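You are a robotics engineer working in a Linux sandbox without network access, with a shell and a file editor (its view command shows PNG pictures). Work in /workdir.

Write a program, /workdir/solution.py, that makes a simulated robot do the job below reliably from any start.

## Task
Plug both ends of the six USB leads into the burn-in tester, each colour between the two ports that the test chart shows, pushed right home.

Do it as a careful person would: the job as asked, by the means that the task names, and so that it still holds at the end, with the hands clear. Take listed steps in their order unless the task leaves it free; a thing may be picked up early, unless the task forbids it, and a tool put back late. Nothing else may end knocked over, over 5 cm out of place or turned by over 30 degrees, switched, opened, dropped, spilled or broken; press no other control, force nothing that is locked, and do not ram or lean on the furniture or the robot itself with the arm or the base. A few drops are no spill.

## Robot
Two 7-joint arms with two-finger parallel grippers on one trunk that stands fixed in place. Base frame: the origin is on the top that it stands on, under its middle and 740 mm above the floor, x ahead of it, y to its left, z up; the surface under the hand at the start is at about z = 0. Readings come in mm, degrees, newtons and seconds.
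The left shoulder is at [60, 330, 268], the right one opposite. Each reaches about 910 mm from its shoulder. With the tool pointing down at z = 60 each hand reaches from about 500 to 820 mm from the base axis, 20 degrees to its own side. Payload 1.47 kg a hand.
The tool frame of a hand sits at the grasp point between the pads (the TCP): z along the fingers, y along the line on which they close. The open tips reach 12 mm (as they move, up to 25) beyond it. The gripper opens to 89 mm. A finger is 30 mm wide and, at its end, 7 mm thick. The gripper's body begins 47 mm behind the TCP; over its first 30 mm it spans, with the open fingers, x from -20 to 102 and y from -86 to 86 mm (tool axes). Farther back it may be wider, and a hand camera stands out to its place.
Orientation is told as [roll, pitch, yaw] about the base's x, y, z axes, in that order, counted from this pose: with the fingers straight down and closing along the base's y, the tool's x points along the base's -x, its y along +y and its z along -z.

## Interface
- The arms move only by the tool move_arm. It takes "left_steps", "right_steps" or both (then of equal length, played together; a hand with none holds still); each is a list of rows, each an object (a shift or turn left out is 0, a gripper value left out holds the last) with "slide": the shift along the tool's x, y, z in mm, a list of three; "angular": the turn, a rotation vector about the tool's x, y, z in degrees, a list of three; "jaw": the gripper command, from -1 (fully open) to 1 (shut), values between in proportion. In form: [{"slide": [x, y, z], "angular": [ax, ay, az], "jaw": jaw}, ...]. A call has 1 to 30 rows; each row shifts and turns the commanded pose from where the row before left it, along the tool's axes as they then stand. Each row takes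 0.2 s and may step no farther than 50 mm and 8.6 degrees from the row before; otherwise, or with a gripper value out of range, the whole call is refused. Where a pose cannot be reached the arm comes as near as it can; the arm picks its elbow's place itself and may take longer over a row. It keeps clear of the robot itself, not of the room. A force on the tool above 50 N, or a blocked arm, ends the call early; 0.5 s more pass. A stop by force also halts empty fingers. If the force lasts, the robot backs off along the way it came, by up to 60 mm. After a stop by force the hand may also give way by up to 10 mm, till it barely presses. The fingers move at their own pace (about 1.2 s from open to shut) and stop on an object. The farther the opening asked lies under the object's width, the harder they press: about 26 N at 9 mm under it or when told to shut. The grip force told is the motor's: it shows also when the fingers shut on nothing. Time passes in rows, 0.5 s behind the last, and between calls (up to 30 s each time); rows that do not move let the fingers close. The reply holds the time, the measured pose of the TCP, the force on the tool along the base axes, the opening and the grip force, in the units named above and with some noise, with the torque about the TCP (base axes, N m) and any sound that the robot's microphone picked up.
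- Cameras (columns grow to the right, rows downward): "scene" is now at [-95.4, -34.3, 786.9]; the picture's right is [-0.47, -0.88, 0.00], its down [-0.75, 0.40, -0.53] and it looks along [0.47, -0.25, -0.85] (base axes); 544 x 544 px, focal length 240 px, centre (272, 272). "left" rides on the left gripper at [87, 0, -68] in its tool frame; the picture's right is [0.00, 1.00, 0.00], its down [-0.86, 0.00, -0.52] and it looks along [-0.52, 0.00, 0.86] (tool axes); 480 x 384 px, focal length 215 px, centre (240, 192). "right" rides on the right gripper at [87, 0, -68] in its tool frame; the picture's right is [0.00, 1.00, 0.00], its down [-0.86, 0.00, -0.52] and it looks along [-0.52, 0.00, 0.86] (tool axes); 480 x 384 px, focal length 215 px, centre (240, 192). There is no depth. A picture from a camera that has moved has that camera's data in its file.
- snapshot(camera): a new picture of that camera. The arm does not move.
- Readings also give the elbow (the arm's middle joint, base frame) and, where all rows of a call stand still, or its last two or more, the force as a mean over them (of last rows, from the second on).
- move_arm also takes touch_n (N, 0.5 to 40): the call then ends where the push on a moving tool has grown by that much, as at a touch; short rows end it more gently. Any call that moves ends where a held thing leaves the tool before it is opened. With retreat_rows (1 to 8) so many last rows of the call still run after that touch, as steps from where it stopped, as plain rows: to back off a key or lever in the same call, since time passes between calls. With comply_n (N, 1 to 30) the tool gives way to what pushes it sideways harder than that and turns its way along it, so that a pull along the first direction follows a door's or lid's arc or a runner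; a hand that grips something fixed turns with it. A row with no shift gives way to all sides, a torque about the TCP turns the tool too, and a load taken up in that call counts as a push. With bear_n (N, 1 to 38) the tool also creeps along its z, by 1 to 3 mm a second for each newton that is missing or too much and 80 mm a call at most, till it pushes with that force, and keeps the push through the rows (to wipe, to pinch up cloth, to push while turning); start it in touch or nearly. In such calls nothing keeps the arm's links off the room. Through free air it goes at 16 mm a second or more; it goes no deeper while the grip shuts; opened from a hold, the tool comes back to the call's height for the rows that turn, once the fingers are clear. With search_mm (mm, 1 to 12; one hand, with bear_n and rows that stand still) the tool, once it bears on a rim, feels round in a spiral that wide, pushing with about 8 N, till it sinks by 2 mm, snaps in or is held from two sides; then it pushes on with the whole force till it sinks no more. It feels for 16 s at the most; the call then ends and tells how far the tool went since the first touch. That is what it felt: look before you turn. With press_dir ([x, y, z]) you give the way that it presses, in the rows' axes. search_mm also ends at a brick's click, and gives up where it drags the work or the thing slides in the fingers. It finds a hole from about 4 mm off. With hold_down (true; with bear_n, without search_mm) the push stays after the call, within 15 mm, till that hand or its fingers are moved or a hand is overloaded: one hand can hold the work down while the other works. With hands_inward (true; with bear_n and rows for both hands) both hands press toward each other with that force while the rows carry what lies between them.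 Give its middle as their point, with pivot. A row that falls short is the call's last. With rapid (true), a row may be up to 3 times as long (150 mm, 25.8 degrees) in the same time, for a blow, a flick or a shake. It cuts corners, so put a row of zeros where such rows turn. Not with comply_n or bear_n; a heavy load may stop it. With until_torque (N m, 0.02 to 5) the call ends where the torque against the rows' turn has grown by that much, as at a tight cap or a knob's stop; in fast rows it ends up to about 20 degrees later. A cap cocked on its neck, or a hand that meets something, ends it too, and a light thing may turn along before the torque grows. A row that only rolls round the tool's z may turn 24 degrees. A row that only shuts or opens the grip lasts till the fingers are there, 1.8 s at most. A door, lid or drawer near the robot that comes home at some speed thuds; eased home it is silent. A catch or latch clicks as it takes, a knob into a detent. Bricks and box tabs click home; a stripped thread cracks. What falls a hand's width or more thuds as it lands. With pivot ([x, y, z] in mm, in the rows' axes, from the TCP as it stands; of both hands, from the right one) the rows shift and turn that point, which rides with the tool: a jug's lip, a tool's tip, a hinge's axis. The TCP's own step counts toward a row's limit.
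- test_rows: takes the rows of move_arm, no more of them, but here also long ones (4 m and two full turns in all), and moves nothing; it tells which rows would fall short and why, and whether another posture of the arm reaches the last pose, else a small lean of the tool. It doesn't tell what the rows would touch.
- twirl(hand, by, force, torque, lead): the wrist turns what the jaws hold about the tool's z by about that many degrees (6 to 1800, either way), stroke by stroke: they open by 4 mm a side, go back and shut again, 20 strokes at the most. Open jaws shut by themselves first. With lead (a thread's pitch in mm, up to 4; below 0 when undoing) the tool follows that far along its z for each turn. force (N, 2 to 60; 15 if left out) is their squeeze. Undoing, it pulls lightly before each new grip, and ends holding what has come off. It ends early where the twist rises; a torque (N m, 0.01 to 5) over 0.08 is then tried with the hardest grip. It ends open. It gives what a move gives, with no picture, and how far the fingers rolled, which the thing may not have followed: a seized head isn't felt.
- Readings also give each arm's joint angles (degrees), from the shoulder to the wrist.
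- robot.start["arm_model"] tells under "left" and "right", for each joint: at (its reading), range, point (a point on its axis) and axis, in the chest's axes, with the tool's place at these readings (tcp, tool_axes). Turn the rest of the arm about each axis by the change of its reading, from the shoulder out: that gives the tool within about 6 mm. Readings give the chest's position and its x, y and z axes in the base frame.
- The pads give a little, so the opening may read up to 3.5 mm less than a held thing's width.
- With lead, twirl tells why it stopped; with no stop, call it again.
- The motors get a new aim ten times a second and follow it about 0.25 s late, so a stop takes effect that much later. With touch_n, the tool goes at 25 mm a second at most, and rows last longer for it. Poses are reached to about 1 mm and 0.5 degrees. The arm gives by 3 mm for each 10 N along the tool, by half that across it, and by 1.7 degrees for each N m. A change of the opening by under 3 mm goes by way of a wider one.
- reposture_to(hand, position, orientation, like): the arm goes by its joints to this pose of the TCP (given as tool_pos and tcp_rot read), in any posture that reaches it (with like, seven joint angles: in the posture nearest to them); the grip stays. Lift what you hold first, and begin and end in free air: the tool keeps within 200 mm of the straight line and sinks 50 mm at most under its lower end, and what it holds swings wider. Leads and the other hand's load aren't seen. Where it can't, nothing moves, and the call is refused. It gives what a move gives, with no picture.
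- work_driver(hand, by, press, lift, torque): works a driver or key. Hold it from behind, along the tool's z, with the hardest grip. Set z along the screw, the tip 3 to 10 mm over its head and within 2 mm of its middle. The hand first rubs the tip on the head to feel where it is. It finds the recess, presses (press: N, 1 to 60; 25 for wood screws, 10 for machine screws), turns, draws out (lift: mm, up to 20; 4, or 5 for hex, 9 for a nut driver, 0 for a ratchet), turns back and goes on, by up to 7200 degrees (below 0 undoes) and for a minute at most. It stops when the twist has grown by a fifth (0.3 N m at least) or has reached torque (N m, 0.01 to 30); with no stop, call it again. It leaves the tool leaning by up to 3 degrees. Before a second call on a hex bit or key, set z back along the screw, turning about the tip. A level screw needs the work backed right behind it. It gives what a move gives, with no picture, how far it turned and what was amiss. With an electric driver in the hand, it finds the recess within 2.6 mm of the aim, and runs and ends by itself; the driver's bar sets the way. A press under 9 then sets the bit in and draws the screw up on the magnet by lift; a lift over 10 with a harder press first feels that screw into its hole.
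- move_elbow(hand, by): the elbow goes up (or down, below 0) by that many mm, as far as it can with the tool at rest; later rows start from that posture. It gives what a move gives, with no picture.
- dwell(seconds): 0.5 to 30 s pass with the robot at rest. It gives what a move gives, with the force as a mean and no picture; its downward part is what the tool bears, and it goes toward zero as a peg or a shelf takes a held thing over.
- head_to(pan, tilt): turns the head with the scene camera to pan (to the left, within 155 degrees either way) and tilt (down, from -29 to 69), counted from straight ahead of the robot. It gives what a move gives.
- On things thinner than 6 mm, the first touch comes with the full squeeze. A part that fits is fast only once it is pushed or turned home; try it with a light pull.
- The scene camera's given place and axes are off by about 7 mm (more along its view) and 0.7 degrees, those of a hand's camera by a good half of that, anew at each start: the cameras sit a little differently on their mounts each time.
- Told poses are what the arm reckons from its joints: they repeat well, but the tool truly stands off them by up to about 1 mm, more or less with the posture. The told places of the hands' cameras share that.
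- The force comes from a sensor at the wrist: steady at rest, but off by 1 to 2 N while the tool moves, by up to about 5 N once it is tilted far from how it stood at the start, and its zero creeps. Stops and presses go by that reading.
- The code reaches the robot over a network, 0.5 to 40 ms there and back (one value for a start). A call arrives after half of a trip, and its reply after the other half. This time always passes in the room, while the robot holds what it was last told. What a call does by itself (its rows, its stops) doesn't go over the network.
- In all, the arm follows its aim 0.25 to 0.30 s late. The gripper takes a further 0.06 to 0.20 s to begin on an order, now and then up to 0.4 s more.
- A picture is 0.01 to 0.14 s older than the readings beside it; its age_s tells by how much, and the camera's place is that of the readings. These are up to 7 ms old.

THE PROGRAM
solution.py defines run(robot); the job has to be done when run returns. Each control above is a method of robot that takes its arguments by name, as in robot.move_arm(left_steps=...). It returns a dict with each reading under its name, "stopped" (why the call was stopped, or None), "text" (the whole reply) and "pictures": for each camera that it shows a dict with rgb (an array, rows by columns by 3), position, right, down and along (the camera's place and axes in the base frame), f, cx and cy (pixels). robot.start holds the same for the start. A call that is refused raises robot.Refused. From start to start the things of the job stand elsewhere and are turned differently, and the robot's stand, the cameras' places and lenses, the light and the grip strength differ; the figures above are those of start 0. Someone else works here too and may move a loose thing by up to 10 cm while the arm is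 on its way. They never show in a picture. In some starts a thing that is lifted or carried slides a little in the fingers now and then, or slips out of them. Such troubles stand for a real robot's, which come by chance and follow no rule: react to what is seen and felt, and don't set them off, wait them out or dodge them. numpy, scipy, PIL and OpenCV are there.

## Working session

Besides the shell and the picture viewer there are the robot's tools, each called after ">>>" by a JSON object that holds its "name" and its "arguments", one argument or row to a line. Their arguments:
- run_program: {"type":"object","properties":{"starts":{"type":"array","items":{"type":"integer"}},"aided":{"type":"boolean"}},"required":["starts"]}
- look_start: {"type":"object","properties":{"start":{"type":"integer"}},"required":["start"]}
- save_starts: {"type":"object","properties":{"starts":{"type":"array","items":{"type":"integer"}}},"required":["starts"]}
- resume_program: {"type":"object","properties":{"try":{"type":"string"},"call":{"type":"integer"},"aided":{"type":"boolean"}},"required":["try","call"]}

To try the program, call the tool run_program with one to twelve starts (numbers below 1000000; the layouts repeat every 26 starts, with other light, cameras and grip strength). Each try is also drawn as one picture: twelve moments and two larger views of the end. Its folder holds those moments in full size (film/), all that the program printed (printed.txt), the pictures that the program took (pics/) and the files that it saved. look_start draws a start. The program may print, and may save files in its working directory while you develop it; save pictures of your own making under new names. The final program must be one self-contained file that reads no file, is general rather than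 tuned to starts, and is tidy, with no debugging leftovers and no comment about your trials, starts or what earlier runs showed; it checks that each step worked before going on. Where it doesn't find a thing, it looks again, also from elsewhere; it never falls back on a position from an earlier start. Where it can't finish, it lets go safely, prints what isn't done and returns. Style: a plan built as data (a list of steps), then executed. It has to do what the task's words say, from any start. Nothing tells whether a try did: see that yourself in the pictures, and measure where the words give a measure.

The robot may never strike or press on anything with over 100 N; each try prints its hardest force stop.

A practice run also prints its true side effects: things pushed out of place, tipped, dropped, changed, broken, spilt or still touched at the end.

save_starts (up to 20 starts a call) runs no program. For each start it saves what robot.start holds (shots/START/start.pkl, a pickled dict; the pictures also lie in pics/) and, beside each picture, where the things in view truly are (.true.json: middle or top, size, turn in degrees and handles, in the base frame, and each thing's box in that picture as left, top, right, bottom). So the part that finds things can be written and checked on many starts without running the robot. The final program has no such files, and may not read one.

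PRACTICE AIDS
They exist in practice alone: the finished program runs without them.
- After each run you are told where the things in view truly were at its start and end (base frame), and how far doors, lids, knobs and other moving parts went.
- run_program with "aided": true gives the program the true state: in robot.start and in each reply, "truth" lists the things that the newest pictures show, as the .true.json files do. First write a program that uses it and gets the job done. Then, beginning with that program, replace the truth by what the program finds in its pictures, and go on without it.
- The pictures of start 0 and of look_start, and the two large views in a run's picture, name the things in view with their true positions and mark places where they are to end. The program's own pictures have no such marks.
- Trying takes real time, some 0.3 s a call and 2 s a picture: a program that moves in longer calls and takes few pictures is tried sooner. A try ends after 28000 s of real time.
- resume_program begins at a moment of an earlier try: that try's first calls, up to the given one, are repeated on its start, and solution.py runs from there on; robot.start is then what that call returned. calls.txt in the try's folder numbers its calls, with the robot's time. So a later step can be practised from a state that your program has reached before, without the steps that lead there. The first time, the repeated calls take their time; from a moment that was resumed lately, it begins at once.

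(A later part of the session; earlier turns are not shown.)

```bash
cd /workdir; cat src/p1_base.py src/p2_kin.py
```

```text
"""Plugs the six USB leads into the burn-in tester as the test chart shows.

The right arm does the work. Lengths are in mm, in the base frame unless said otherwise.
"""
from dataclasses import dataclass, field, replace
from itertools import product

import cv2
import numpy as np
from scipy import ndimage, sparse
from scipy.optimize import least_squares, linear_sum_assignment
from scipy.sparse.csgraph import dijkstra
from scipy.spatial.distance import cdist
from scipy.spatial.transform import Rotation

cv2.setNumThreads(1)

X, Y, Z = np.eye(3)
COLOURS = ("red", "yellow", "green", "blue", "white", "black")


@dataclass(frozen=True)
class Kind:
    """One of a lead's two plugs, and the row of ports that takes it."""
    name: str
    body: tuple    # length, width, thickness of the moulding
    shell: tuple   # the same of the metal end
    row: float     # the row's place across the tester
    labels: str


WIDE = Kind("wide", (23.0, 16.0, 8.4), (12.0, 12.0, 4.5), 24.0, "123456")
SLIM = Kind("slim", (22.0, 12.3, 7.0), (7.0, 8.3, 2.6), -24.0, "ABCDEF")
CABLE_LENGTH = 240.0
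CABLE_RADIUS = 2.0
TESTER_SIZE = np.array([240.0, 120.0, 50.0])
PORT_COLUMNS = np.arange(6) * 38.0 - 95.0
CHART_SIZE = (420.0, 305.0)
CHART_LEAN = 30.0
MAT_SIZE = np.array([340.0, 570.0])
FINGER_REACH = 25.7        # of the nearly shut fingers, beyond the TCP
FINGER_HALF_WIDTH = 15.0
CAMERA_PLACE = np.array([86.3, 0.0, -66.4])    # in the tool frame
CAMERA_AXES = np.array([[0.0, -0.857, -0.515], [1.0, 0.0, 0.0], [0.0, -0.515, 0.857]])


class Trouble(Exception):
    """A step did not work out; the text says why."""


class NoWay(Trouble):
    """The arm has no room for a move, and has not begun it."""


# ---------------------------------------------------------------- geometry

def unit(v):
    v = np.asarray(v, float)
    return v / np.maximum(np.linalg.norm(v, axis=-1, keepdims=True), 1e-9)


def norm(v):
    return np.linalg.norm(v, axis=-1)


def turn(axis, degrees):
    return Rotation.from_rotvec(np.asarray(axis) * np.radians(degrees)).as_matrix()


def rotvec(matrix):
    return Rotation.from_matrix(matrix).as_rotvec()


def heading(v):
    return float(np.degrees(np.arctan2(v[1], v[0])))


def toward(degrees):
    return np.array([np.cos(np.radians(degrees)), np.sin(np.radians(degrees)), 0.0])


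def wrap(degrees):
    return (degrees + 180.0) % 360.0 - 180.0


def box_distance(points, low, high):
    """Signed distance from points to an axis-aligned box."""
    d = np.maximum(np.asarray(low) - points, points - np.asarray(high))
    return norm(np.maximum(d, 0)) + np.minimum(d.max(-1), 0)


class Pose:
    """A frame: its origin p and its axes, the columns of R."""

    def __init__(self, p=(0, 0, 0), R=np.eye(3)):
        self.p, self.R = np.array(p, float), np.array(R, float)

    def __matmul__(self, other):
        return Pose(self.out(other.p), self.R @ other.R)

    def out(self, points):
        return np.asarray(points, float) @ self.R.T + self.p

    def into(self, points):
        return (np.asarray(points, float) - self.p) @ self.R

    def inverse(self):
        return Pose(-self.p @ self.R, self.R.T)

    def shifted(self, by):
        return Pose(self.p + by, self.R)

    def nudged(self, six):
        """Shifted (mm) and turned (degrees) along its own axes."""
        return self @ Pose(six[:3], Rotation.from_rotvec(np.radians(six[3:])).as_matrix())

    def gap(self, other):
        """Distance (mm) and angle (degrees) to another pose."""
        return float(norm(other.p - self.p)), float(np.degrees(norm(rotvec(self.R.T @ other.R))))

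    def part_way(self, other, part):
        return Pose(self.p + part * (other.p - self.p), self.R @ Rotation.from_rotvec(part * rotvec(self.R.T @ other.R)).as_matrix())

    def steps_to(self, other, mm, degrees):
        """Evenly spaced poses on the straight way to another pose, ending with it."""
        far, angle = self.gap(other)
        count = max(1, int(np.ceil(max(far / mm, angle / degrees))))
        return [self.part_way(other, k / count) for k in range(1, count)] + [other]


def subdivide(start, waypoints, mm, degrees):
    poses = [start]
    for pose in waypoints:
        poses += poses[-1].steps_to(pose, mm, degrees)
    return poses[1:]


def hand_axes(facing, lean=0.0):
    """Tool axes with the camera's side, and the tips by `lean` degrees, toward the heading `facing`."""
    return turn(Z, facing) @ turn(Y, -lean) @ np.diag([1.0, -1.0, -1.0])


def sight(target, distance, facing, slant, aside=0.0):
    """A tool pose whose camera sees a target clear of the fingers, slanting from the vertical toward `facing`."""
    axes = hand_axes(facing, slant + 15)
    return Pose(target - distance * hand_axes(facing, slant)[:, 2] + axes @ (aside * Y - CAMERA_PLACE), axes)


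class View:
    """A picture with the pose of its camera (x right, y down, z along the sight)."""

    def __init__(self, picture, shift=np.zeros(3), mount=np.zeros(6)):
        self.rgb = np.asarray(picture["rgb"], np.float32)
        self.f, self.centre = picture["f"], np.array([picture["cx"], picture["cy"]]) - 0.5
        axes = np.column_stack([picture["right"], picture["down"], picture["along"]])
        self.told = Pose(picture["position"] + shift, Rotation.from_matrix(axes).as_matrix())
        self.pose = self.told.nudged(mount)
        self.free = np.ones(self.rgb.shape[:2], np.float32)    # 0 where the hand hides the scene

    def project(self, points):
        local = self.pose.into(points)
        return self.centre + self.f * local[..., :2] / np.maximum(local[..., 2:], 1.0)

    def ray(self, pixels):
        flat = (np.asarray(pixels, float) - self.centre) / self.f
        return unit(np.concatenate([flat, np.ones_like(flat[..., :1])], -1) @ self.pose.R.T)

    def at_height(self, pixels, z):
        ray = self.ray(pixels)
        return self.pose.p + ray * (z - self.pose.p[2]) / np.minimum(ray[..., 2:], -1e-3)

    def sample(self, points, image=None):
        """The picture's (or a like-sized image's) values at a 2-D array of points."""
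        pixels = np.clip(self.project(points), -99, 9999).astype(np.float32)
        return cv2.remap(self.rgb if image is None else image, pixels, None, cv2.INTER_LINEAR)

    def shows(self, points):
        return self.sample(points, self.free) > 0.99


def grid(xs, ys, z=0.0):
    """Points laid out as an image: columns along xs, rows along ys."""
    x, y = np.meshgrid(xs, ys)
    return np.dstack([x, y, np.full_like(x, z, dtype=float)])


# ---------------------------------------------------------------- the arm's shape and the room

# Balls that cover the arm: link, the joint they are measured from, offset with all joints at zero, radius.
ARM_BALLS = (
    (1, 1, (0, -10, 0), 52), (1, 1, (0, 35, 0), 52), (2, 1, (0, 85, 0), 52), (2, 1, (0, 85, 70), 48),
    (2, 1, (0, 55, 140), 52), (2, 1, (0, 0, 180), 52), (3, 1, (15, 0, 240), 50), (3, 3, (0, 15, 0), 50),
    (3, 3, (0, -35, 0), 50), (4, 3, (0, -88, 0), 48), (4, 3, (-35, -88, 60), 45), (4, 3, (-70, -70, 120), 52),
    (4, 3, (-77, -10, 140), 52), (5, 3, (-77, 0, 200), 46), (5, 5, (0, -35, -75), 50), (5, 5, (0, -55, 0), 42),
    (6, 5, (0, 0, 0), 44), (6, 5, (-76, 0, -20), 44), (6, 5, (-76, 0, 40), 42), (6, 5, (-76, 0, 90), 42))
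SHOULDER_BALLS, WRIST_BALLS = slice(0, 7), slice(14, None)
FINGER_BALLS = 12


def hand_balls(opening):
    """Rows of centre (tool frame), radius and wanted margin of balls that cover the hand; the fingers come last."""
    half = opening / 2
    balls = [(0, 0, -112, 40, 4), (60, 0, -100, 12, 4)]
    for s in (-1, 1):
        balls += [(0, s * 20, -68, 23, 4), (0, s * (38 + 0.7 * half), -57, 19, 4), (0, s * (36 + 0.7 * half), -82, 20, 4),
                  (87, s * 8, -62, 17, 5), (87, s * 8, -76, 17, 5), (6, s * (half + 13), -32, 13, 2), (-6, s * (half + 13), -32, 13, 2)]
    for s in (-1, 1):
        for t in (-1, 1):
            balls += [(t * 12, s * (half + 3.5), 22.5, 4, 1), (t * 9, s * (half + 7), 4, 8, 1), (t * 9, s * (half + 7), -13, 8, 1)]
    return np.array(balls, float)


@dataclass
class Room:
    """What the arm has to keep clear of, as far as it has been seen."""
    wall_y: float            # the wall on the right
    clutter_y: float         # where the neighbouring workplace begins, on the left
    floor: float = 0.0       # nothing goes lower
    chart: Pose = None       # x along its foot, y up its face
    tester: Pose = None      # middle of its top, x along the rows, y toward the numbers
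    plugged: list = field(default_factory=list)    # places of the filled ports on the tester
    other_arm: tuple = None  # centres and radii of its balls, while it is near
    shy: bool = False        # in passing, the hand also keeps clear of the leads

    def distance(self, points):
        """From points to the nearest thing that stands on the bench or beside it."""
        x, y, z = np.moveaxis(points, -1, 0)
        found = [y - self.wall_y,
                 box_distance(points, (100, self.clutter_y + 12, -50), (900, 2000, 85)),
                 box_distance(points, (-400, min(self.clutter_y + 200, 270), -50), (900, 2000, 900))]
        if self.chart is not None:
            local = self.chart.into(points)
            found.append(box_distance(local, (-CHART_SIZE[0] / 2, -99, -130), (CHART_SIZE[0] / 2, CHART_SIZE[1] + 5, 0)))
            found.append(box_distance(local, (-900, -99, -130), (self.chart.p[1] - self.clutter_y - 50, CHART_SIZE[1] + 5, 15)))
            found.append(self.chart.p[0] + 215 - x)
        if self.tester is not None:
            local = self.tester.into(points)
            found.append(box_distance(local, TESTER_SIZE * (-0.5, -0.5, -2), TESTER_SIZE * (0.5, 0.5, 0)))
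            found += [box_distance(local, (u - 8, v - 4, -9), (u + 8, v + 4, 27)) for u, v in self.plugged]
            if self.shy and self.plugged:
                columns = [u for u, _ in self.plugged]
                found.append(box_distance(local, (min(columns) - 25, -50, -9), (max(columns) + 25, 50, 135)))
        return np.minimum.reduce(found)

    def takes_hand(self, pose, opening):
        """Whether the hand by itself has room at a pose."""
        balls = hand_balls(opening)
        return (self.distance(pose.out(balls[:, :3])) >= balls[:, 3] + balls[:, 4]).all()


class Kinematics:
    """An arm's model. Postures are rows of seven angles in radians."""

    def __init__(self, start, side):
        model, chest = start["arm_model"][side], np.array(start["chest position"])
        self.limits = np.radians(model["range"]).T
        self._set(np.array(model["point"]) + chest, unit(model["axis"]), np.array(model["tcp"]) + chest,
                  Rotation.from_matrix(np.array(model["tool_axes"]).T).as_matrix())
        p, R, points, axes, _ = self.forward(-np.radians([model["at"]]))
        self._set(points[0], axes[0], p[0], R[0])
        self.base = self.points[0] * (1, 1, 0)
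        self.random = np.random.default_rng(0)

    def _set(self, points, axes, tcp, tool_axes):
        self.points, self.axes, self.tcp, self.tool_axes = points, axes, tcp, tool_axes
        self.skews = [np.cross(np.eye(3), a) for a in axes]

    def forward(self, q):
        """The tool's place and axes, the joints' points and axes, and each link's motion."""
        R, t = np.tile(np.eye(3), (len(q), 1, 1)), np.zeros((len(q), 3))
        sin, versin = np.sin(q)[..., None, None], 1 - np.cos(q)[..., None, None]
        points, axes, links = [], [], []
        for i, K in enumerate(self.skews):
            points.append(R @ self.points[i] + t)
            axes.append(R @ self.axes[i])
            R = R @ (np.eye(3) + sin[:, i] * K + versin[:, i] * (K @ K))
            t = points[-1] - R @ self.points[i]
            links.append((R, t))
        return R @ self.tcp + t, R @ self.tool_axes, np.stack(points, 1), np.stack(axes, 1), links

    def pose(self, q):
        p, R = self.forward(q[None])[:2]
        return Pose(p[0], R[0])

    def solve(self, q, pose, rounds):
        """Moves postures to a pose by the least joint motion, as the arm does; also gives how far each stays off."""
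        for k in range(rounds + 1):
            p, R, points, axes, _ = self.forward(q)
            error = np.hstack([(pose.p - p) / 300, rotvec(pose.R @ R.transpose(0, 2, 1))])
            if k == rounds:
                return q, norm(error) * 300
            Jt = np.concatenate([np.cross(axes, p[:, None] - points) / 300, axes], 2)
            step = (Jt @ np.linalg.solve(Jt.transpose(0, 2, 1) @ Jt + 2e-4 * np.eye(6), error[..., None]))[..., 0]
            q = np.clip(q + step / np.maximum(1, norm(step) / 0.7)[:, None], *self.limits)

    def postures(self, pose, near, count):
        """Different postures that reach a pose, elbow up."""
        seeds = self.random.uniform(np.radians([-100, -60, -100, 60, -170, -70, -170]),
                                    np.radians([100, 60, 100, 170, 170, 120, 170]), (count, 7))
        seeds[0] = near
        seeds[1:8] = near + self.random.normal(0, 0.4, (7, 7))
        q, miss = self.solve(np.clip(seeds, *self.limits), pose, 22)
        q = q[(miss < 0.5) & (np.abs(q[:, :3]) < np.radians([115, 85, 115])).all(1) & (self.slack(q) > 4)]
        return q[np.unique(np.round(q / 0.12), axis=0, return_index=True)[1]]

    def balls(self, q, opening):
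        """The centres, for each posture, and the radii of the balls that cover arm and hand."""
        p, R, _, _, links = self.forward(q)
        hand = hand_balls(opening)
        arm = [links[link - 1][0] @ (self.points[joint] + offset) + links[link - 1][1] for link, joint, offset, _ in ARM_BALLS]
        centres = np.concatenate([np.stack(arm, 1), hand[:, :3] @ R.transpose(0, 2, 1) + p[:, None]], 1)
        return centres, np.r_[[ball[3] for ball in ARM_BALLS], hand[:, 3]]

    def clearance(self, q, room, opening):
        """How much room each posture has left beyond the wanted margins (below 0: too little)."""
        centres, radii = self.balls(q, opening)
        padded = radii + np.r_[[0] * 4, [14] * (len(ARM_BALLS) - 7), [6] * 3, hand_balls(opening)[:, 4]]
        outer, outer_radii = centres[:, WRIST_BALLS], radii[WRIST_BALLS]
        column = np.dstack([outer[..., :2] - self.base[:2], np.maximum(outer[..., 2] - self.points[0][2], 0)])
        among = norm(outer[:, :, None] - centres[:, None, SHOULDER_BALLS]) - radii[SHOULDER_BALLS]
        above = centres[..., 2] - room.floor - padded
        found = [room.distance(centres) - padded,
                 above - 25 if room.shy else above[:, :-FINGER_BALLS],
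                 norm(column) - outer_radii - 64,
                 among.min(2) - outer_radii - 32,
                 box_distance(centres, (-110, -25, 0), (-25, 25, 900)) - padded - 10,
                 box_distance(centres, (-60, -45, 0), (45, 45, 130)) - padded - 5]
        if room.other_arm is not None:
            between = cdist(centres.reshape(-1, 3), room.other_arm[0]).reshape(*centres.shape[:2], -1) - room.other_arm[1] - padded[:, None]
            between[:, -FINGER_BALLS:, -FINGER_BALLS:] += 20
            found.append(between.min(2) - (8 if room.shy else 0))
        return np.minimum.reduce([d.min(1) for d in found])

    def swivel(self, q):
        """How far the elbow stands out to the side."""
        points = self.forward(q)[2] - self.base
        return np.abs((points[:, 3] * unit(np.cross(points[:, 5], Z))).sum(1))

    def slack(self, q):
        """Degrees to the nearest joint limit."""
        return np.degrees(np.minimum(q - self.limits[0], self.limits[1] - q).min(-1))

    def follow(self, q, start, legs, opening):
        """Plays a way from each of some postures. Gives the last postures and a grade: below 0 it fails.

        A leg of the way is a list of poses and the room as it will be by then.
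        """
        q, grade = q.copy(), np.full(len(q), 30.0)
        for waypoints, room in legs:
            alive = np.flatnonzero(grade >= 0)
            if not len(alive):
                break
            trail, marks = [q[alive]], [grade[alive]]
            for start in subdivide(start, waypoints, 30, 8):
                reached, miss = self.solve(trail[-1], start, 2)
                marks += [30 - 15 * miss, 38 - np.degrees(np.abs(reached - trail[-1]).max(1)), self.slack(reached) - 4]
                trail.append(reached)
            clear = self.clearance(np.concatenate(trail[1:]), room, opening).reshape(-1, len(alive)).min(0)
            q[alive], grade[alive] = trail[-1], np.minimum.reduce([*marks, np.minimum(3 * clear, 8 + clear)])
        return q, grade

    def route(self, start, goal, room, opening):
        """Postures that lead from one posture to another through free air, the tool staying high; or None."""
        ends = np.array([start, goal])
        least, lowest = min(25.0, self.clearance(ends, room, opening).min() - 1), self.forward(ends)[0][:, 2].min() - 40

        def free(a, b):
            line = np.linspace(a, b, 2 + int(np.abs(b - a).max() / 0.06))
            p, R = self.forward(line)[:2]
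            return p[:, 2].min() > lowest and R[:, 2, 2].max() < -0.2 and self.clearance(line, room, opening).min() >= least

        if free(start, goal):
            return [goal]
        trees = [[[start]], [[goal]]]
        for k in range(500):
            grown, other = trees[k % 2], trees[1 - k % 2]
            aim = start + self.random.random() * (goal - start) + self.random.normal(0, 0.25 + k / 400, 7)
            aim = np.clip(aim, self.limits[0] + 0.1, self.limits[1] - 0.1)
            branch = min(grown, key=lambda path: norm(path[-1] - aim))
            aim = branch[-1] + (aim - branch[-1]) * min(1, self.random.uniform(0.3, 2) / norm(aim - branch[-1]))
            if not free(branch[-1], aim):
                continue
            grown.append(branch + [aim])
            facing = min(other, key=lambda path: norm(path[-1] - aim))
            if free(aim, facing[-1]):
                path = grown[-1] + facing[::-1]
                path, short = path[::-1] if k % 2 else path, []
                while len(path) > 1:
                    path = path[next(i for i in range(len(path) - 1, 0, -1) if i == 1 or free(path[0], path[i])):]
                    short.append(path[0])
                return short
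        return None
```

```bash
cd /workdir; cat src/p3_arm.py src/p8_skills.py
```

```text
# ---------------------------------------------------------------- moving the arm

TOOL_AT_ZERO = np.diag([-1.0, 1.0, -1.0])
FREE_HEIGHT = 280.0    # of the TCP, clear of all that is on the bench


def read_pose(reply, side):
    return Pose(reply[side + "_tool_pos"], Rotation.from_euler("xyz", reply[side + "_tcp_rot"], degrees=True).as_matrix() @ TOOL_AT_ZERO)


def pose_arguments(pose):
    return {"position": pose.p.tolist(), "orientation": Rotation.from_matrix(pose.R @ TOOL_AT_ZERO).as_euler("xyz", degrees=True).tolist()}


def rows_along(start, poses):
    return [{"slide": a.into(b.p).tolist(), "angular": np.degrees(rotvec(a.R.T @ b.R)).tolist()}
            for a, b in zip([start] + poses, poses)]


def raised(pose, height):
    return pose.shifted(max(0.0, height - pose.p[2]) * Z)


def jaw_row(opening):
    return {"jaw": float(np.clip(1 - opening / 44.5, -1, 1))}


class Arm:
    """The right arm with its gripper and camera."""

    def __init__(self, robot, room):
        self.robot, self.room, self.reply = robot, room, robot.start
        self.model = Kinematics(robot.start, "right")
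        self.aim = self.pose    # the commanded pose
        self.camera_shift = self.pose.out(CAMERA_PLACE) - robot.start["pictures"]["right"]["position"]
        self.mount = np.zeros(6)    # how the camera sits off its told pose
        self.heard = []

    @property
    def pose(self):
        return read_pose(self.reply, "right")

    @property
    def posture(self):
        return np.radians(self.reply["right_joint angles"])

    @property
    def opening(self):
        return self.reply["right_width"]

    @property
    def force(self):
        return np.array(self.reply.get("right_mean force", self.reply["right_wrist_force"]))

    def note(self, reply):
        self.reply = reply
        if reply.get("heard"):
            self.heard.append(str(reply["heard"]))
        return reply["stopped"]

    def move(self, *waypoints, mm=35.0, degrees=8.0, touch=None, settle=0):
        """Goes straight through the waypoints at so many mm and degrees a row. Tells whether a touch ended it."""
        poses = subdivide(self.aim, waypoints, mm, degrees) + [waypoints[-1]] * settle
        options = {} if touch is None else {"touch_n": touch}
        for i in range(0, len(poses), 30):
            part = poses[i:i + 30]
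            stopped = self.note(self.robot.move_arm(right_steps=rows_along(self.aim, part), **options))
            if stopped and "as much as was asked" in stopped:
                here = self.pose
                self.aim = min([self.aim] + subdivide(self.aim, part, 0.25, 0.25), key=lambda pose: np.hypot(*pose.gap(here)))
                return True
            self.aim = part[-1]
            far, angle = self.aim.gap(self.pose)
            if stopped or far > 6 + 0.4 * norm(self.force) or angle > 5:
                self.aim = self.pose
                raise Trouble(f"the arm fell short of its way ({stopped or 'out of reach'})")
        return False

    def shift(self, by, **options):
        return self.move(self.aim.shifted(by), **options)

    def press(self, direction, newtons, rows=6, **options):
        """Bears in a direction with a force; the commanded pose is then unknown until `relax`."""
        return self.note(self.robot.move_arm(right_steps=[{}] * rows, bear_n=newtons,
                                              press_dir=(direction @ self.pose.R).tolist(), **options))

    def grip(self, opening):
        self.note(self.robot.move_arm(right_steps=[jaw_row(opening)]))
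        return self.opening

    def rest(self, seconds=0.5):
        self.note(self.robot.dwell(seconds=seconds))

    def grade(self, *legs):
        return self.model.follow(self.posture[None], self.aim, legs, self.opening)[1][0]

    def ways_out(self, pose, height):
        """Ways from a pose up into the open, well away from the robot and the wall."""
        base, high = self.model.base, raised(pose, height)
        out = np.maximum(pose.p, (150, self.room.wall_y + 200, 0)) * (1, 1, 0) - base
        for reach in ((310, 480), (380, 400)):
            end = Pose(base + unit(out) * np.clip(norm(out), *reach) + high.p[2] * Z, pose.R)
            yield from ([high, end], [pose.part_way(high, 0.5), end], [end])

    def take_posture(self, goal):
        """Goes to a posture by the joints, round the things of the room."""
        route = []
        for _ in range(30):
            route = route or self.model.route(self.posture, goal, replace(self.room, shy=True), self.opening)
            if route is None:
                break
            part = 1 / (1 + int(np.abs(route[0] - self.posture)[:6].max() / 0.8))
            q = self.posture + part * (route[0] - self.posture)
            pose = self.model.pose(q)
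            try:
                stopped = self.note(self.robot.reposture_to(hand="right", **pose_arguments(pose), like=np.degrees(q).tolist()))
            except self.robot.Refused:
                break
            self.aim = self.pose if stopped else pose
            if stopped:
                raise Trouble(f"the arm was stopped ({stopped})")
            route = route[1:] if part == 1 else route
            if not route:
                return
            if np.abs(q - self.posture).max() > 0.3:
                route = []
        raise NoWay("no free way for the arm")

    def plan_entry(self, pose, legs, height):
        """The grade, the posture in the open and the way from there that suit a pose and the legs after it best."""
        model, shy, best = self.model, replace(self.room, shy=True), (-np.inf, -1.0, None, None)
        if not all(room.takes_hand(p, self.opening) for poses, room in [([pose], shy), *legs] for p in poses):
            return best[1:]
        q = model.postures(pose, self.posture, 400)
        grade = model.follow(q, pose, [([pose], shy), *legs], self.opening)[1]
        q, grade = q[grade >= 0], grade[grade >= 0]
        for way in self.ways_out(pose, height) if len(q) else ():
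            outside, onward = model.follow(q, pose, [(way, shy)], self.opening)
            whole = np.minimum.reduce([grade, onward, model.clearance(outside, shy, self.opening)])
            merit = np.minimum(whole, 16) - 100 * (whole < 0) - 0.8 * norm(outside - self.posture) - model.swivel(q) / 40
            i = np.argmax(merit)
            if merit[i] > best[0]:
                best = merit[i], whole[i], outside[i], way[::-1] + [pose]
            if best[1] >= min(10, grade.max() - 1):
                break
        return best[1:]

    def go(self, pose, *legs, height=FREE_HEIGHT, least=0):
        """Goes to a pose in free air, in a posture from which it can go on along the legs with at least some grade."""
        shy, plan = replace(self.room, shy=True), None
        ways = [[pose], [raised(self.aim, height), raised(pose, height), pose]]
        if not shy.takes_hand(pose, self.opening):
            raise NoWay("no room for the hand")
        for attempt in range(4):
            grades = [self.grade((way, shy), *legs) for way in ways]
            way = ways[np.argmax(np.minimum(grades, 10))]
            if max(grades) < 10:
                plan = plan or self.plan_entry(pose, legs, height)
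            if max(grades) >= (10 if plan is None else max(least, plan[0] - 4) if attempt == 0 else 0):
                return self.move(*way, mm=48, settle=2)
            if plan[0] < least:
                break
            self.move(*max(self.ways_out(self.aim, height), key=lambda out: min(self.grade((out, self.room)), 10)), mm=48)
            self.take_posture(plan[1])
            ways = [[pose], plan[2]]
        raise NoWay("the arm cannot get there")

    def look(self):
        view = View(self.robot.snapshot(camera="right")["pictures"]["right"], self.camera_shift, self.mount)
        half = self.opening / 2
        for s in (-1, 1):
            for near, far, low, high, x in ((-1.5, 9, 5, 28, 17), (-1.5, 16, -25, 12, 17), (-1.5, 22, -45, -17, 21), (10, 75, -55, -26, 18)):
                corners = [(a, s * (half + b), c) for a in (-x, x) for b in (near, far) for c in (low, high)]
                cv2.fillConvexPoly(view.free, cv2.convexHull(view.project(self.pose.out(corners)).astype(np.int32)), 0)
        view.free[335:] = 0
        return view


class LeftHand:
    """The left hand, which holds a lead by the front of its slim plug. Its poses are told as those of that plug."""

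    GRIP = Pose((FINGER_HALF_WIDTH - 4.5, 9 - FINGER_REACH, 0), np.column_stack([X, -Z, Y]))    # in the plug's frame
    HEIGHT = 440.0
    PARKED = 15.0    # the arm's heading when it is out of the way

    def __init__(self, arm):
        self.arm, self.robot, self.model = arm, arm.robot, Kinematics(arm.robot.start, "left")
        self.aim = self.pose

    @property
    def pose(self):
        return read_pose(self.arm.reply, "left") @ self.GRIP.inverse()

    @property
    def opening(self):
        return self.arm.reply["left_width"]

    def station(self, place, height=HEIGHT, dip=0.0, reach=(560, 850)):
        """The pose over a place, or as near as suits the arm, with the arm pointing straight at it."""
        out = (place - self.model.base) * (1, 1, 0)
        return Pose(self.model.base + unit(out) * np.clip(norm(out), *reach) + height * Z, turn(Z, heading(out) - 90) @ turn(Y, dip))

    def drawn_in(self, bearing):
        return self.station(self.model.base + toward(bearing), 520, reach=(420, 420))

    def bearing(self, pose):
        return heading(pose.p - self.model.base)

    def posture(self, pose):
        seed = np.radians([[-self.bearing(pose), 10, 0, 135, 0, -50, -110]])
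        return self.model.solve(seed, pose @ self.GRIP, 15)[0][0]

    def shape(self, *poses):
        """Balls that cover the arm at all of these poses."""
        centres, radii = self.model.balls(np.array([self.posture(pose) for pose in poses]), 12.0)
        return centres.reshape(-1, 3), np.tile(radii, len(poses))

    def _note(self, reply, aim):
        stopped, self.aim = self.arm.note(reply), aim
        if stopped or aim.gap(self.pose)[0] > 10:
            self.aim = self.pose
            raise Trouble(f"the left arm fell short of its way ({stopped or 'out of reach'})")

    def rows(self, poses):
        return rows_along(self.aim @ self.GRIP, [pose @ self.GRIP for pose in poses])

    def move(self, pose, mm=35.0):
        self._note(self.robot.move_arm(left_steps=self.rows(self.aim.steps_to(pose, mm, 7) + [pose])), pose)

    def move_with_right(self, pose, waypoints):
        """Goes to a pose while the right hand goes through its waypoints."""
        arm = self.arm
        right = subdivide(arm.aim, waypoints, 18, 7)
        left = [self.aim.part_way(pose, (k + 1) / len(right)) for k in range(len(right))]
        for i in range(0, len(right), 30):
            reply = self.robot.move_arm(left_steps=self.rows(left[i:i + 30]), right_steps=rows_along(arm.aim, right[i:i + 30]))
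            arm.aim = read_pose(reply, "right") if reply["stopped"] else right[i:i + 30][-1]
            self._note(reply, left[i:i + 30][-1])

    def grip(self, opening):
        self._note(self.robot.move_arm(left_steps=[jaw_row(opening)]), self.aim)
        return self.opening

    def swing(self, pose, stages=1):
        """Goes to a pose by the joints."""
        for q in np.linspace(np.radians(self.arm.reply["left_joint angles"]), self.posture(pose), stages + 1)[1:]:
            tool = self.model.pose(q)
            self._note(self.robot.reposture_to(hand="left", **pose_arguments(tool), like=np.degrees(q).tolist()), tool @ self.GRIP.inverse())

    def get_ready(self):
        self.grip(24)
        self.move(Pose((420, 120, 440), self.aim.R), mm=48)
        self.swing(self.drawn_in(self.PARKED), 4)

    def way_in(self, pose):
        """The poses by which it comes to a station, and leaves it."""
        return [self.drawn_in(self.bearing(pose) + 25), self.drawn_in(self.bearing(pose)), pose @ Pose(-30 * Y), pose]

    def come(self, pose):
        _, drawn_in, *way = self.way_in(pose)
        self.swing(drawn_in)
        for pose in way:
            self.move(pose)

    def park(self):
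        for pose in self.way_in(self.aim)[2:0:-1]:
            self.move(pose)
        self.swing(self.drawn_in(self.PARKED))
        self.arm.room.other_arm = None


# ---------------------------------------------------------------- handling plugs

LOW_CORNER = np.array([-FINGER_HALF_WIDTH, 0.0, FINGER_REACH])    # of the fingers, in the tool frame


def rear_grip(angle, free):
    """The tool in a plug's frame, holding it from behind at an angle and leaving so much of the body's front free."""
    axes = hand_axes(0, 90 - angle)
    back = free + 2 * FINGER_HALF_WIDTH * max(np.sin(np.radians(angle)), 0)
    return Pose((-back, 0, np.interp(angle, (0, 20), (-13, -7))) - axes @ LOW_CORNER, axes)


def port_pose(tester, kind, column):
    """The pose of a plug that sits home in a port, its z toward the tester's nearer side."""
    outward = np.sign(kind.row) * Y
    return tester @ Pose((PORT_COLUMNS[column], kind.row, 1.0), np.column_stack([-Z, np.cross(outward, -Z), outward]))


def squared(held):
    """A plug's pose in the tool frame once the fingers have shut on its sides."""
    along = unit(held.R[:, 0] * (1, 0, 1))
    across = np.sign(held.R[1, 1]) * Y
    return Pose(held.p * (1, 0, 1), np.column_stack([along, across, np.cross(along, across)]))


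def about(point, degrees):
    """A turn about the vertical through a point."""
    return Pose(point, turn(Z, degrees)) @ Pose(-point)
```

```bash
cd /workdir; cat exp.py harness.py mock.py t_mock.py build.sh mkstate.py
```

```text
def desc(P): return '%s head %.0f dip %.0f zhead %.0f'%(P.p,heading(P.R[:,0]),-np.degrees(np.arcsin(P.R[2,0]*.99999)),heading(P.R[:,2]))
def err(c,k,P):
    g=TRUTH.get(f'{c} {k.name} plug')
    return g and ('err',P.into(g['centre'])-(-(k.body[0]-k.shell[0])/2,0,0),'dtilt %.0f'%(g['tilt']-np.degrees(np.arccos(-P.R[2,0]*.99999))))
def pick(b,c,lead):
    arm=b.arm; near=lead.plugs[SLIM].p
    plug,m=b.locate_plug(c,SLIM,b.views_of(near,170,(12,30),3),near,30,(2,30),flatness=.1)
    arm.grip(22)
    for f in (180,0):
        g=plug@Pose((-24,0,23),hand_axes(f))
        try: arm.go(g.shifted(60*Z),([g,g.shifted(200*Z)],b.room)); break
        except NoWay: continue
    else: raise NoWay('no grasp')
    arm.move(g.shifted(22*Z),settle=2); arm.look()
    if arm.move(g.shifted(-2.5*Z),mm=3,touch=3): arm.shift(1.5*Z)
    else: arm.move(g)
    w=arm.grip(0); held=squared(arm.pose.inverse()@plug)
    print(c,'pick',f,'w',w,'call',b.robot.n)
    if abs(w-12.3)>2: raise Trouble('bad grip')
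    arm.shift(200*Z,mm=25); return held
def give(b,c,held):
    arm,left=b.arm,b.left; port=port_pose(b.room.tester,WIDE,b.columns[c,WIDE])
    for st in (left.station(p,420,dip) for dip in (30,10) for p in (port.p,b.room.tester.p)):
        g=st@held.inverse(); pre=g.shifted(40*st.R[:,2])
        try: arm.go(pre,([g,pre,pre.shifted(-90*st.R[:,0]*(1,1,0))],replace(b.room,other_arm=left.shape(*left.way_in(st)))),height=400,least=3); break
        except NoWay: continue
    else: raise Trouble('no give')
    arm.move(g,settle=1); left.come(st); arm.look(); e=err(c,SLIM,arm.pose@held)
    w=left.grip(0); f=arm.force; arm.grip(28); arm.move(pre,pre.shifted(-90*st.R[:,0]*(1,1,0))); b.room.other_arm=left.shape(st); print('  give',*e or (),w,'call',b.robot.n)
def take_hanging(b,c):
    arm,left=b.arm,b.left; port=port_pose(b.room.tester,WIDE,b.columns[c,WIDE]); st=left.station(port.p-35*port.R[:,2],455,30); left.move(st); b.room.other_arm=left.shape(st)
    f=heading(-st.R[:,0]); near=st.p+66*toward(f)-228*Z
    oa=b.room.other_arm; b.room.other_arm=(np.r_[oa[0],near+np.outer(np.arange(-20,220,15),Z)],np.r_[oa[1],[12]*16])
    views=b.views_of(near,140,(30,45,60),5,200); b.room.other_arm=oa
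    g=TRUTH.get(c+' wide plug'); 
    if g: print('  hang',Pose(st.p,turn(Z,f)).into(g['centre']),'twist %.0f'%wrap(g['yaw']+90-f),g['tilt']); near=np.array(g['centre'])+6*Z
    ev=[b.evidence(v,c) for v in views] if g else 0
    plug,m=climb(lambda p,a,r:np.mean([e.score(SHAPES[WIDE],p,a,r) for e in ev],0),WIDE,near+HANGING[-6:,:,0]*11.5,HANGING[-6:],((6,12,1.4,1.7),(4,18,.8,1.))) if g else (Pose(near-11*Z,turn(Z,f)@turn(Y,90)),1)
    if plug.R[:,2]@toward(f)<0: plug=plug@Pose(R=turn(X,180))
    print('  fit',desc(Pose(st.p,turn(Z,f)).inverse()@plug),round(m,2),*err(c,WIDE,plug) or (),'call',b.robot.n)
    low=left.station(port.p-70*port.R[:,2],235,10)
    for a in (25,30,20,12):
        G=rear_grip(a,2.5); way=[port.shifted(110*Z+40*port.R[:,2])@G,port.shifted(35*Z+20*port.R[:,2])@G,port@G]
        try: arm.go((plug@G).shifted(35*plug.R[:,2]),([plug@G],b.room),(way+leave(port,way[-1]),replace(b.room,other_arm=left.shape(low))),height=200); break
        except NoWay: continue
    else: raise Trouble('no hang grasp')
    arm.move(plug@G,mm=10,settle=2); arm.look(); w=arm.grip(0); held=squared(arm.pose.inverse()@plug); arm.look()
    print('  took',a,w,*err(c,WIDE,arm.pose@held) or ())
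    if abs(w-16)>2: raise Trouble('bad grip')
    left.move_with_right(low,way[:2]); b.room.other_arm=left.shape(low)
    return held
def leave(port,tool):
    a=tool.shifted(-25*tool.R[:,2]+10*port.R[:,2]+10*Z); return [a,a.shifted(150*Z+10*port.R[:,2])]
def insert(b,c,kind,held):
    arm=b.arm; T=b.room.tester; port=port_pose(T,kind,b.columns[c,kind]); home=port@held.inverse(); L=kind.shell[0]
    depth=lambda:L-T.into((arm.pose@held).p)[2]
    arm.look(); arm.move(home.shifted((L+4)*Z),mm=12,settle=2); f=arm.force; arm.look(); e=err(c,kind,arm.pose@held); arm.heard=[]; b.robot.snapshot(camera='left' if kind is WIDE else 'scene')
    arm.move(home.shifted((L-6)*Z),mm=2,touch=4); d0=depth()
    if d0<2.5: arm.press(-Z,12,rows=3,search_mm=5)
    d1=depth()
    if not arm.heard: arm.press(-Z,22)
    d2=depth()
    print('  insert',kind.name,'%.1f %.1f %.1f'%(d0,d1,d2),arm.heard,'off',port.into((arm.pose@held).p)[1:],*e or (),'F',f,'call',b.robot.n); arm.look()
    arm.grip(kind.body[1]+9); arm.aim=arm.pose
    arm.move(*leave(port,arm.aim),mm=20,settle=1); arm.look(); arm.aim=arm.pose
    b.room.plugged.append((PORT_COLUMNS[b.columns[c,kind]],kind.row)); print('   z',TRUTH.get(f'{c} {kind.name} plug',{}).get('centre'))
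def take_back(b,c,inward):
    arm,left=b.arm,b.left; T=b.room.tester; wide=port_pose(T,WIDE,b.columns[c,WIDE]); port=port_pose(T,SLIM,b.columns[c,SLIM]); arm.grip(22); opts=[]
    for a,dip in ((15,60),(15,45),(5,60),(5,72),(-3,60),(-3,72)):
        st=left.station(wide.p-45*wide.R[:,2],225,dip); G=rear_grip(a,7.5)@Pose(R=turn(Z,180*inward))
        b.room.other_arm=left.shape(st)
        way=[port.shifted(110*Z+15*port.R[:,2])@G,port.shifted(35*Z+10*port.R[:,2])@G,port@G]
        pre=(st@G).shifted(30*st.R[:,2]+30*Z); legs=[([st@G],replace(b.room,other_arm=left.shape(*left.way_in(st)))),(way+leave(port,way[-1]),replace(b.room,other_arm=None))]
        opts.append((arm.plan_entry(pre,legs,350)[0],a,dip,st,G,way,pre,legs))
        if opts[-1][0]>=6: break
    g,a,dip,st,G,way,pre,legs=max(opts,key=lambda o:o[0])
    left.move(st); b.room.other_arm=left.shape(st); arm.go(pre,*legs,height=350); arm.look(); e=err(c,SLIM,st)
    arm.move(st@G,mm=10,settle=2); w=arm.grip(0); f=arm.force; held=squared(arm.pose.inverse()@st)
    print('  back',round(g),a,dip,w,*e or (),np.degrees(arm.posture).round(),'call',b.robot.n)
    left.grip(24); left.park(); arm.move(*way[:2],mm=15,degrees=6)
    return held
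def run(robot):
    robot=Spy(robot); b=Bench(robot)
    for f in (b.left.get_ready,b.find_tester,b.calibrate,b.read_chart):
        TAG[0]=f.__name__; f()
    TAG[0]='over'; leads=b.survey_leads(COLOURS); print('SURVEY',robot.n)
    for c in ('white','yellow','green','red','black','blue'):
        if leads[c].plugs[SLIM].p[0]>leads[c].plugs[WIDE].p[0]: leads[c].plugs={SLIM:leads[c].plugs[WIDE]}
        try: TAG[0]=c+' pick'; held=pick(b,c,leads[c])
        except NoWay as e: print('  NOWAY',c,e); continue
        TAG[0]=c+' give'; give(b,c,held)
        TAG[0]=c+' hang'; held=take_hanging(b,c)
        TAG[0]=c+' wide'; insert(b,c,WIDE,held)
        TAG[0]=c+' back'; held=take_back(b,c,INWARD(b))
        TAG[0]=c+' slim'; insert(b,c,SLIM,held)
    TAG[0]='end'
    for f in (0,50,-50): b.photograph([sight(b.room.tester.p+40*Z,d,f,-45)] for d in (260,320))
INWARD=lambda b:b.room.tester.p[1]>-250
import pickle, time, traceback
np.set_printoptions(precision=1, suppress=True, linewidth=200)
LOG=[]; TRUTH={}; TAG=['']
class Spy:
    def __init__(s, r): s.r=r; s.start=r.start; s.Refused=r.Refused; s.note(r.start); s.t=0
    def note(s, d):
        for t in d.get('truth',[]) or []: TRUTH[t['name']]=t
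        s.t=d.get('time_s',getattr(s,'t',0))
    def __getattr__(s, n):
        f=getattr(s.r,n)
        def g(**k):
            d=f(**k); s.note(d); s.last=d; s.n=s.__dict__.get('n',0)+1
            if 'right_tool_pos' in d:
                with open('trace.txt','a') as o: print(s.n,round(s.t,1),TAG[0],n,{a:(len(b) if 'steps' in a else np.round(b,1).tolist()) for a,b in k.items() if a not in('hand','press_dir')},'->',d['right_tool_pos'],d['right_tcp_rot'],'q',[round(a) for a in d['right_joint angles']],'F',d.get('right_mean force',d['right_wrist_force']),'w',d['right_width'],*(('L',d['left_tool_pos'],d['left_wrist_force'],d['left_width']) if 'left_steps' in k or k.get('hand')=='left' else ()),d.get('heard',''),d.get('stopped') or '',{a:b for a,b in d.items() if not a.startswith(('left','right','chest','head','text','truth','pictures','time_s','stopped','heard'))} or '',file=o)
            if d.get('stopped') and 'as much as was asked' not in d['stopped'] and 'search_mm' not in k: print('  STOP',round(s.t),n,d['stopped'][:150],d.get('right_tool_pos'),[round(a) for a in d.get('right_joint angles',[])],d.get('right_wrist_force'))
            if n=='reposture_to' and np.abs(np.array(d[k['hand']+'_joint angles'])-k['like']).max()>25: print('  REPOSTURE off',np.round(k['like']),np.round(d[k['hand']+'_joint angles']))
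            return d
        return g
_look=Arm.look
def _logged(self):
    v=_look(self); d=self.robot.last
    room=self.room; P=lambda p:None if p is None else (p.p,p.R)
    LOG.append(dict(pictures={'right':dict(d['pictures']['right'],rgb=None)},truth=d.get('truth'),cam='right',tag=TAG[0]+' %d'%self.robot.t,reply={k:x for k,x in self.reply.items() if k.startswith('right')},
        shift=self.camera_shift,mount=self.mount,free=np.packbits(v.free>0),tester=P(room.tester),chart=P(room.chart),wall=room.wall_y,plugged=list(room.plugged)))
    v.index=len(LOG)-1
    with open('log.pkls','ab') as f: pickle.dump(LOG[-1],f)
    return v
Arm.look=_logged
def tr(*keys):
    for n,t in TRUTH.items():
        if any(k in n for k in keys) and 'lead' not in n: print('   T',n,t['centre'],t.get('yaw'),t.get('tilt'),t.get('foot_top_z'))
def resumed(robot, run, start):
    """Bench from an earlier run's log (embedded by mkstate.py)."""
    S=pickle.loads(STATE); robot=Spy(robot); now=robot.dwell(seconds=.5); robot.start=S['start']
    b=Bench.__new__(Bench); b.robot=robot; d=S['log']
    b.room=Room(d['wall'],d['wall']+654,0.,Pose(*d['chart']),Pose(*d['tester']),d['plugged']); b.mat=S['mat']
    b.arm=Arm(robot,b.room); b.arm.reply=now; b.arm.aim=b.arm.pose; b.arm.mount=d['mount']
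    b.left=LeftHand(b.arm); b.tint=S['tint']
    b.columns={(c,k):k.labels.index(l) for k,ls in ((WIDE,'123456'),(SLIM,'CAEBFD')) for c,l in zip(COLOURS,ls)}
    return b
"""Kinematic stand-in for the robot, to try the planning offline."""
import pickle,sys,time,glob,json
import numpy as np
class Refused(Exception): pass
class Mock:
    Refused=Refused
    def __init__(s,S,start):
        s.S=S; s.start=start; s.K={h:S.Kinematics(start,h) for h in('left','right')}; s.q={h:np.radians(start[h+'_joint angles']) for h in s.K}
        s.aim={h:S.read_pose(start,h) for h in s.K}; s.w={h:88.7 for h in s.K}; s.t=0; s.held=lambda h:0; s.rep=0; s.gap=99
    def reply(s,stopped=None,**k):
        d=dict(stopped=stopped,time_s=s.t,**k)
        for h in s.K:
            a=s.S.pose_arguments(s.K[h].pose(s.q[h])); d.update({h+'_tool_pos':np.round(a['position'],1).tolist(),h+'_tcp_rot':np.round(a['orientation'],2).tolist(),h+'_joint angles':np.degrees(s.q[h]).tolist(),h+'_width':s.w[h],h+'_wrist_force':[0,0,0]})
        return d
    def check(s):
        (a,ra),(b,rb)=[s.K[h].balls(s.q[h][None],s.w[h]) for h in s.K]; D=s.S.cdist(a[0],b[0])-ra[:,None]-rb; D[-12:,-12:]=99
        if D.min()<min(s.gap,0): print('  ARMS TOUCH',round(D.min()),np.unravel_index(D.argmin(),D.shape),s.S.TAG[0])
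        s.gap=min(s.gap,D.min())
    def move_arm(s,left_steps=(),right_steps=(),**o):
        S=s.S
        for i in range(max(len(left_steps),len(right_steps))):
            for h,rows in (('left',left_steps),('right',right_steps)):
                if not rows: continue
                r=rows[i]; assert len(rows)<=30 and np.linalg.norm(r.get('slide',0))<=50 and np.linalg.norm(r.get('angular',0))<=8.6
                s.aim[h]=s.aim[h].nudged(np.r_[r.get('slide',[0,0,0]),r.get('angular',[0,0,0])])
                s.q[h]=s.K[h].solve(s.q[h][None],s.aim[h],3)[0][0]
                if 'jaw' in r: s.w[h]=(1-r['jaw'])*44.5; s.w[h]=max(s.w[h],s.held(h)) if r['jaw']>.9 else s.w[h]
            s.t+=.2; s.check()
        s.t+=.5
        return s.reply(**({'heard':'snap'} if 'bear_n' in o else {}))
    def reposture_to(s,hand,position,orientation,like):
        s.aim[hand]=s.S.read_pose({'x_tool_pos':position,'x_tcp_rot':orientation},'x'); q0=s.q[hand]; q1=s.K[hand].solve(np.radians([like]),s.aim[hand],5)[0][0]
        for k in np.linspace(0,1,8): s.q[hand]=q0+k*(q1-q0); s.check()
        s.t+=2.5; s.rep+=hand=='right'; return s.reply()
    def dwell(s,seconds): s.t+=seconds; return s.reply()
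    def snapshot(s,camera):
        p0=s.start['pictures']['right']; M=s.K['right'].pose(s.q['right'])@s.S.read_pose(s.start,'right').inverse()
        return {'pictures':{'right':dict(p0,position=M.out(p0['position']),**{k:M.R@p0[k] for k in('right','down','along')})}}
import sys,os,io,contextlib,traceback,time,pickle
import solution as S, numpy as np, mock
from logs import load
def one(n):
    A=load('013_start%d'%n); T={t['name']:t for d in A for t in d['truth'] or []}; tester=S.Pose(*A[-1]['tester']); chart=S.Pose(*A[-1]['chart'])
    R=mock.Mock(S,pickle.load(open('shots/%d/start.pkl'%n,'rb')))
    def tp(c,k):
        g=T[f'{c} {k.name} plug']; return S.Pose(g['centre'],S.turn(S.Z,g['yaw']+(90 if k is S.WIDE else -90)))@S.Pose([(k.body[0]-k.shell[0])/2,0,0])
    S.search_tester=lambda *a:(tester,1); S.fit_tester=lambda v,t,m=None:(tester,m,99); S.find_chart=lambda *a:(chart,1); S.camera_tint=lambda *a:np.ones(3)
    S.read_chart=lambda *a:{(c,k):k.labels.index(l) for k,ls in ((S.WIDE,'123456'),(S.SLIM,'CAEBFD')) for c,l in zip(S.COLOURS,ls)}
    S.find_leads=lambda *a:{c:S.Lead(c,None,{k:tp(c,k) for k in(S.WIDE,S.SLIM)},None) for c in S.COLOURS}; S.bench_pixels=lambda *a:0; S.Arm.look=S._look
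    S.Bench.locate_plug=lambda b,c,k,*a,**kw:(tp(c,k) if k is S.SLIM else b.left.aim@S.Pose((-90,0,-212),S.turn(S.Y,90)),1)
    R.held=lambda h:7 if h=='left' else 16 if 'hang' in S.TAG[0] else 12.3 if ' ' in S.TAG[0] else 0
    S.INWARD=lambda b:int(os.environ.get("IN",1))
    if os.environ.get("WHY"): import why; why.hook(S)
    o=io.StringIO(); t=time.time(); os.chdir('/tmp')
    with contextlib.redirect_stdout(o):
        try: S.run(R)
        except Exception: print("CRASH",S.TAG[0],traceback.format_exc()[-int(os.environ.get("TB",60)):])
    os.chdir('/workdir')
    return 'START %d cpu %.0f t %.0f rep %d gap %.0f\n'%(n,time.time()-t,R.t,R.rep,R.gap)+o.getvalue()
from multiprocessing import Pool
for o in Pool(2).imap(one,map(int,sys.argv[1:])): print(o)
#!/bin/bash
# build.sh [extra files]: concatenates src parts
cd /workdir; cat src/p*.py > lib.py; cat src/p*.py "$@" > solution.py
import sys,re
from logs import *
L=load(sys.argv[1]); s=int(re.search(r'start(\d+)',sys.argv[1]).group(1))
st=pickle.load(open(f'shots/{s}/start.pkl','rb')); mat=find_mat([View(p) for p in st['pictures'].values()])[0]
st['pictures']={'right':{'position':st['pictures']['right']['position']}}; st.pop('text',0); st.pop('truth',0)
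d={k:v for k,v in L[int(sys.argv[2]) if len(sys.argv)>2 else -1].items() if k in('wall','chart','tester','plugged','mount')}
open('state.py','w').write('STATE=%r\n'%pickle.dumps(dict(start=st,log=d,mat=mat,tint=camera_tint([view(d) for d in L[1:8]],mat))))
```

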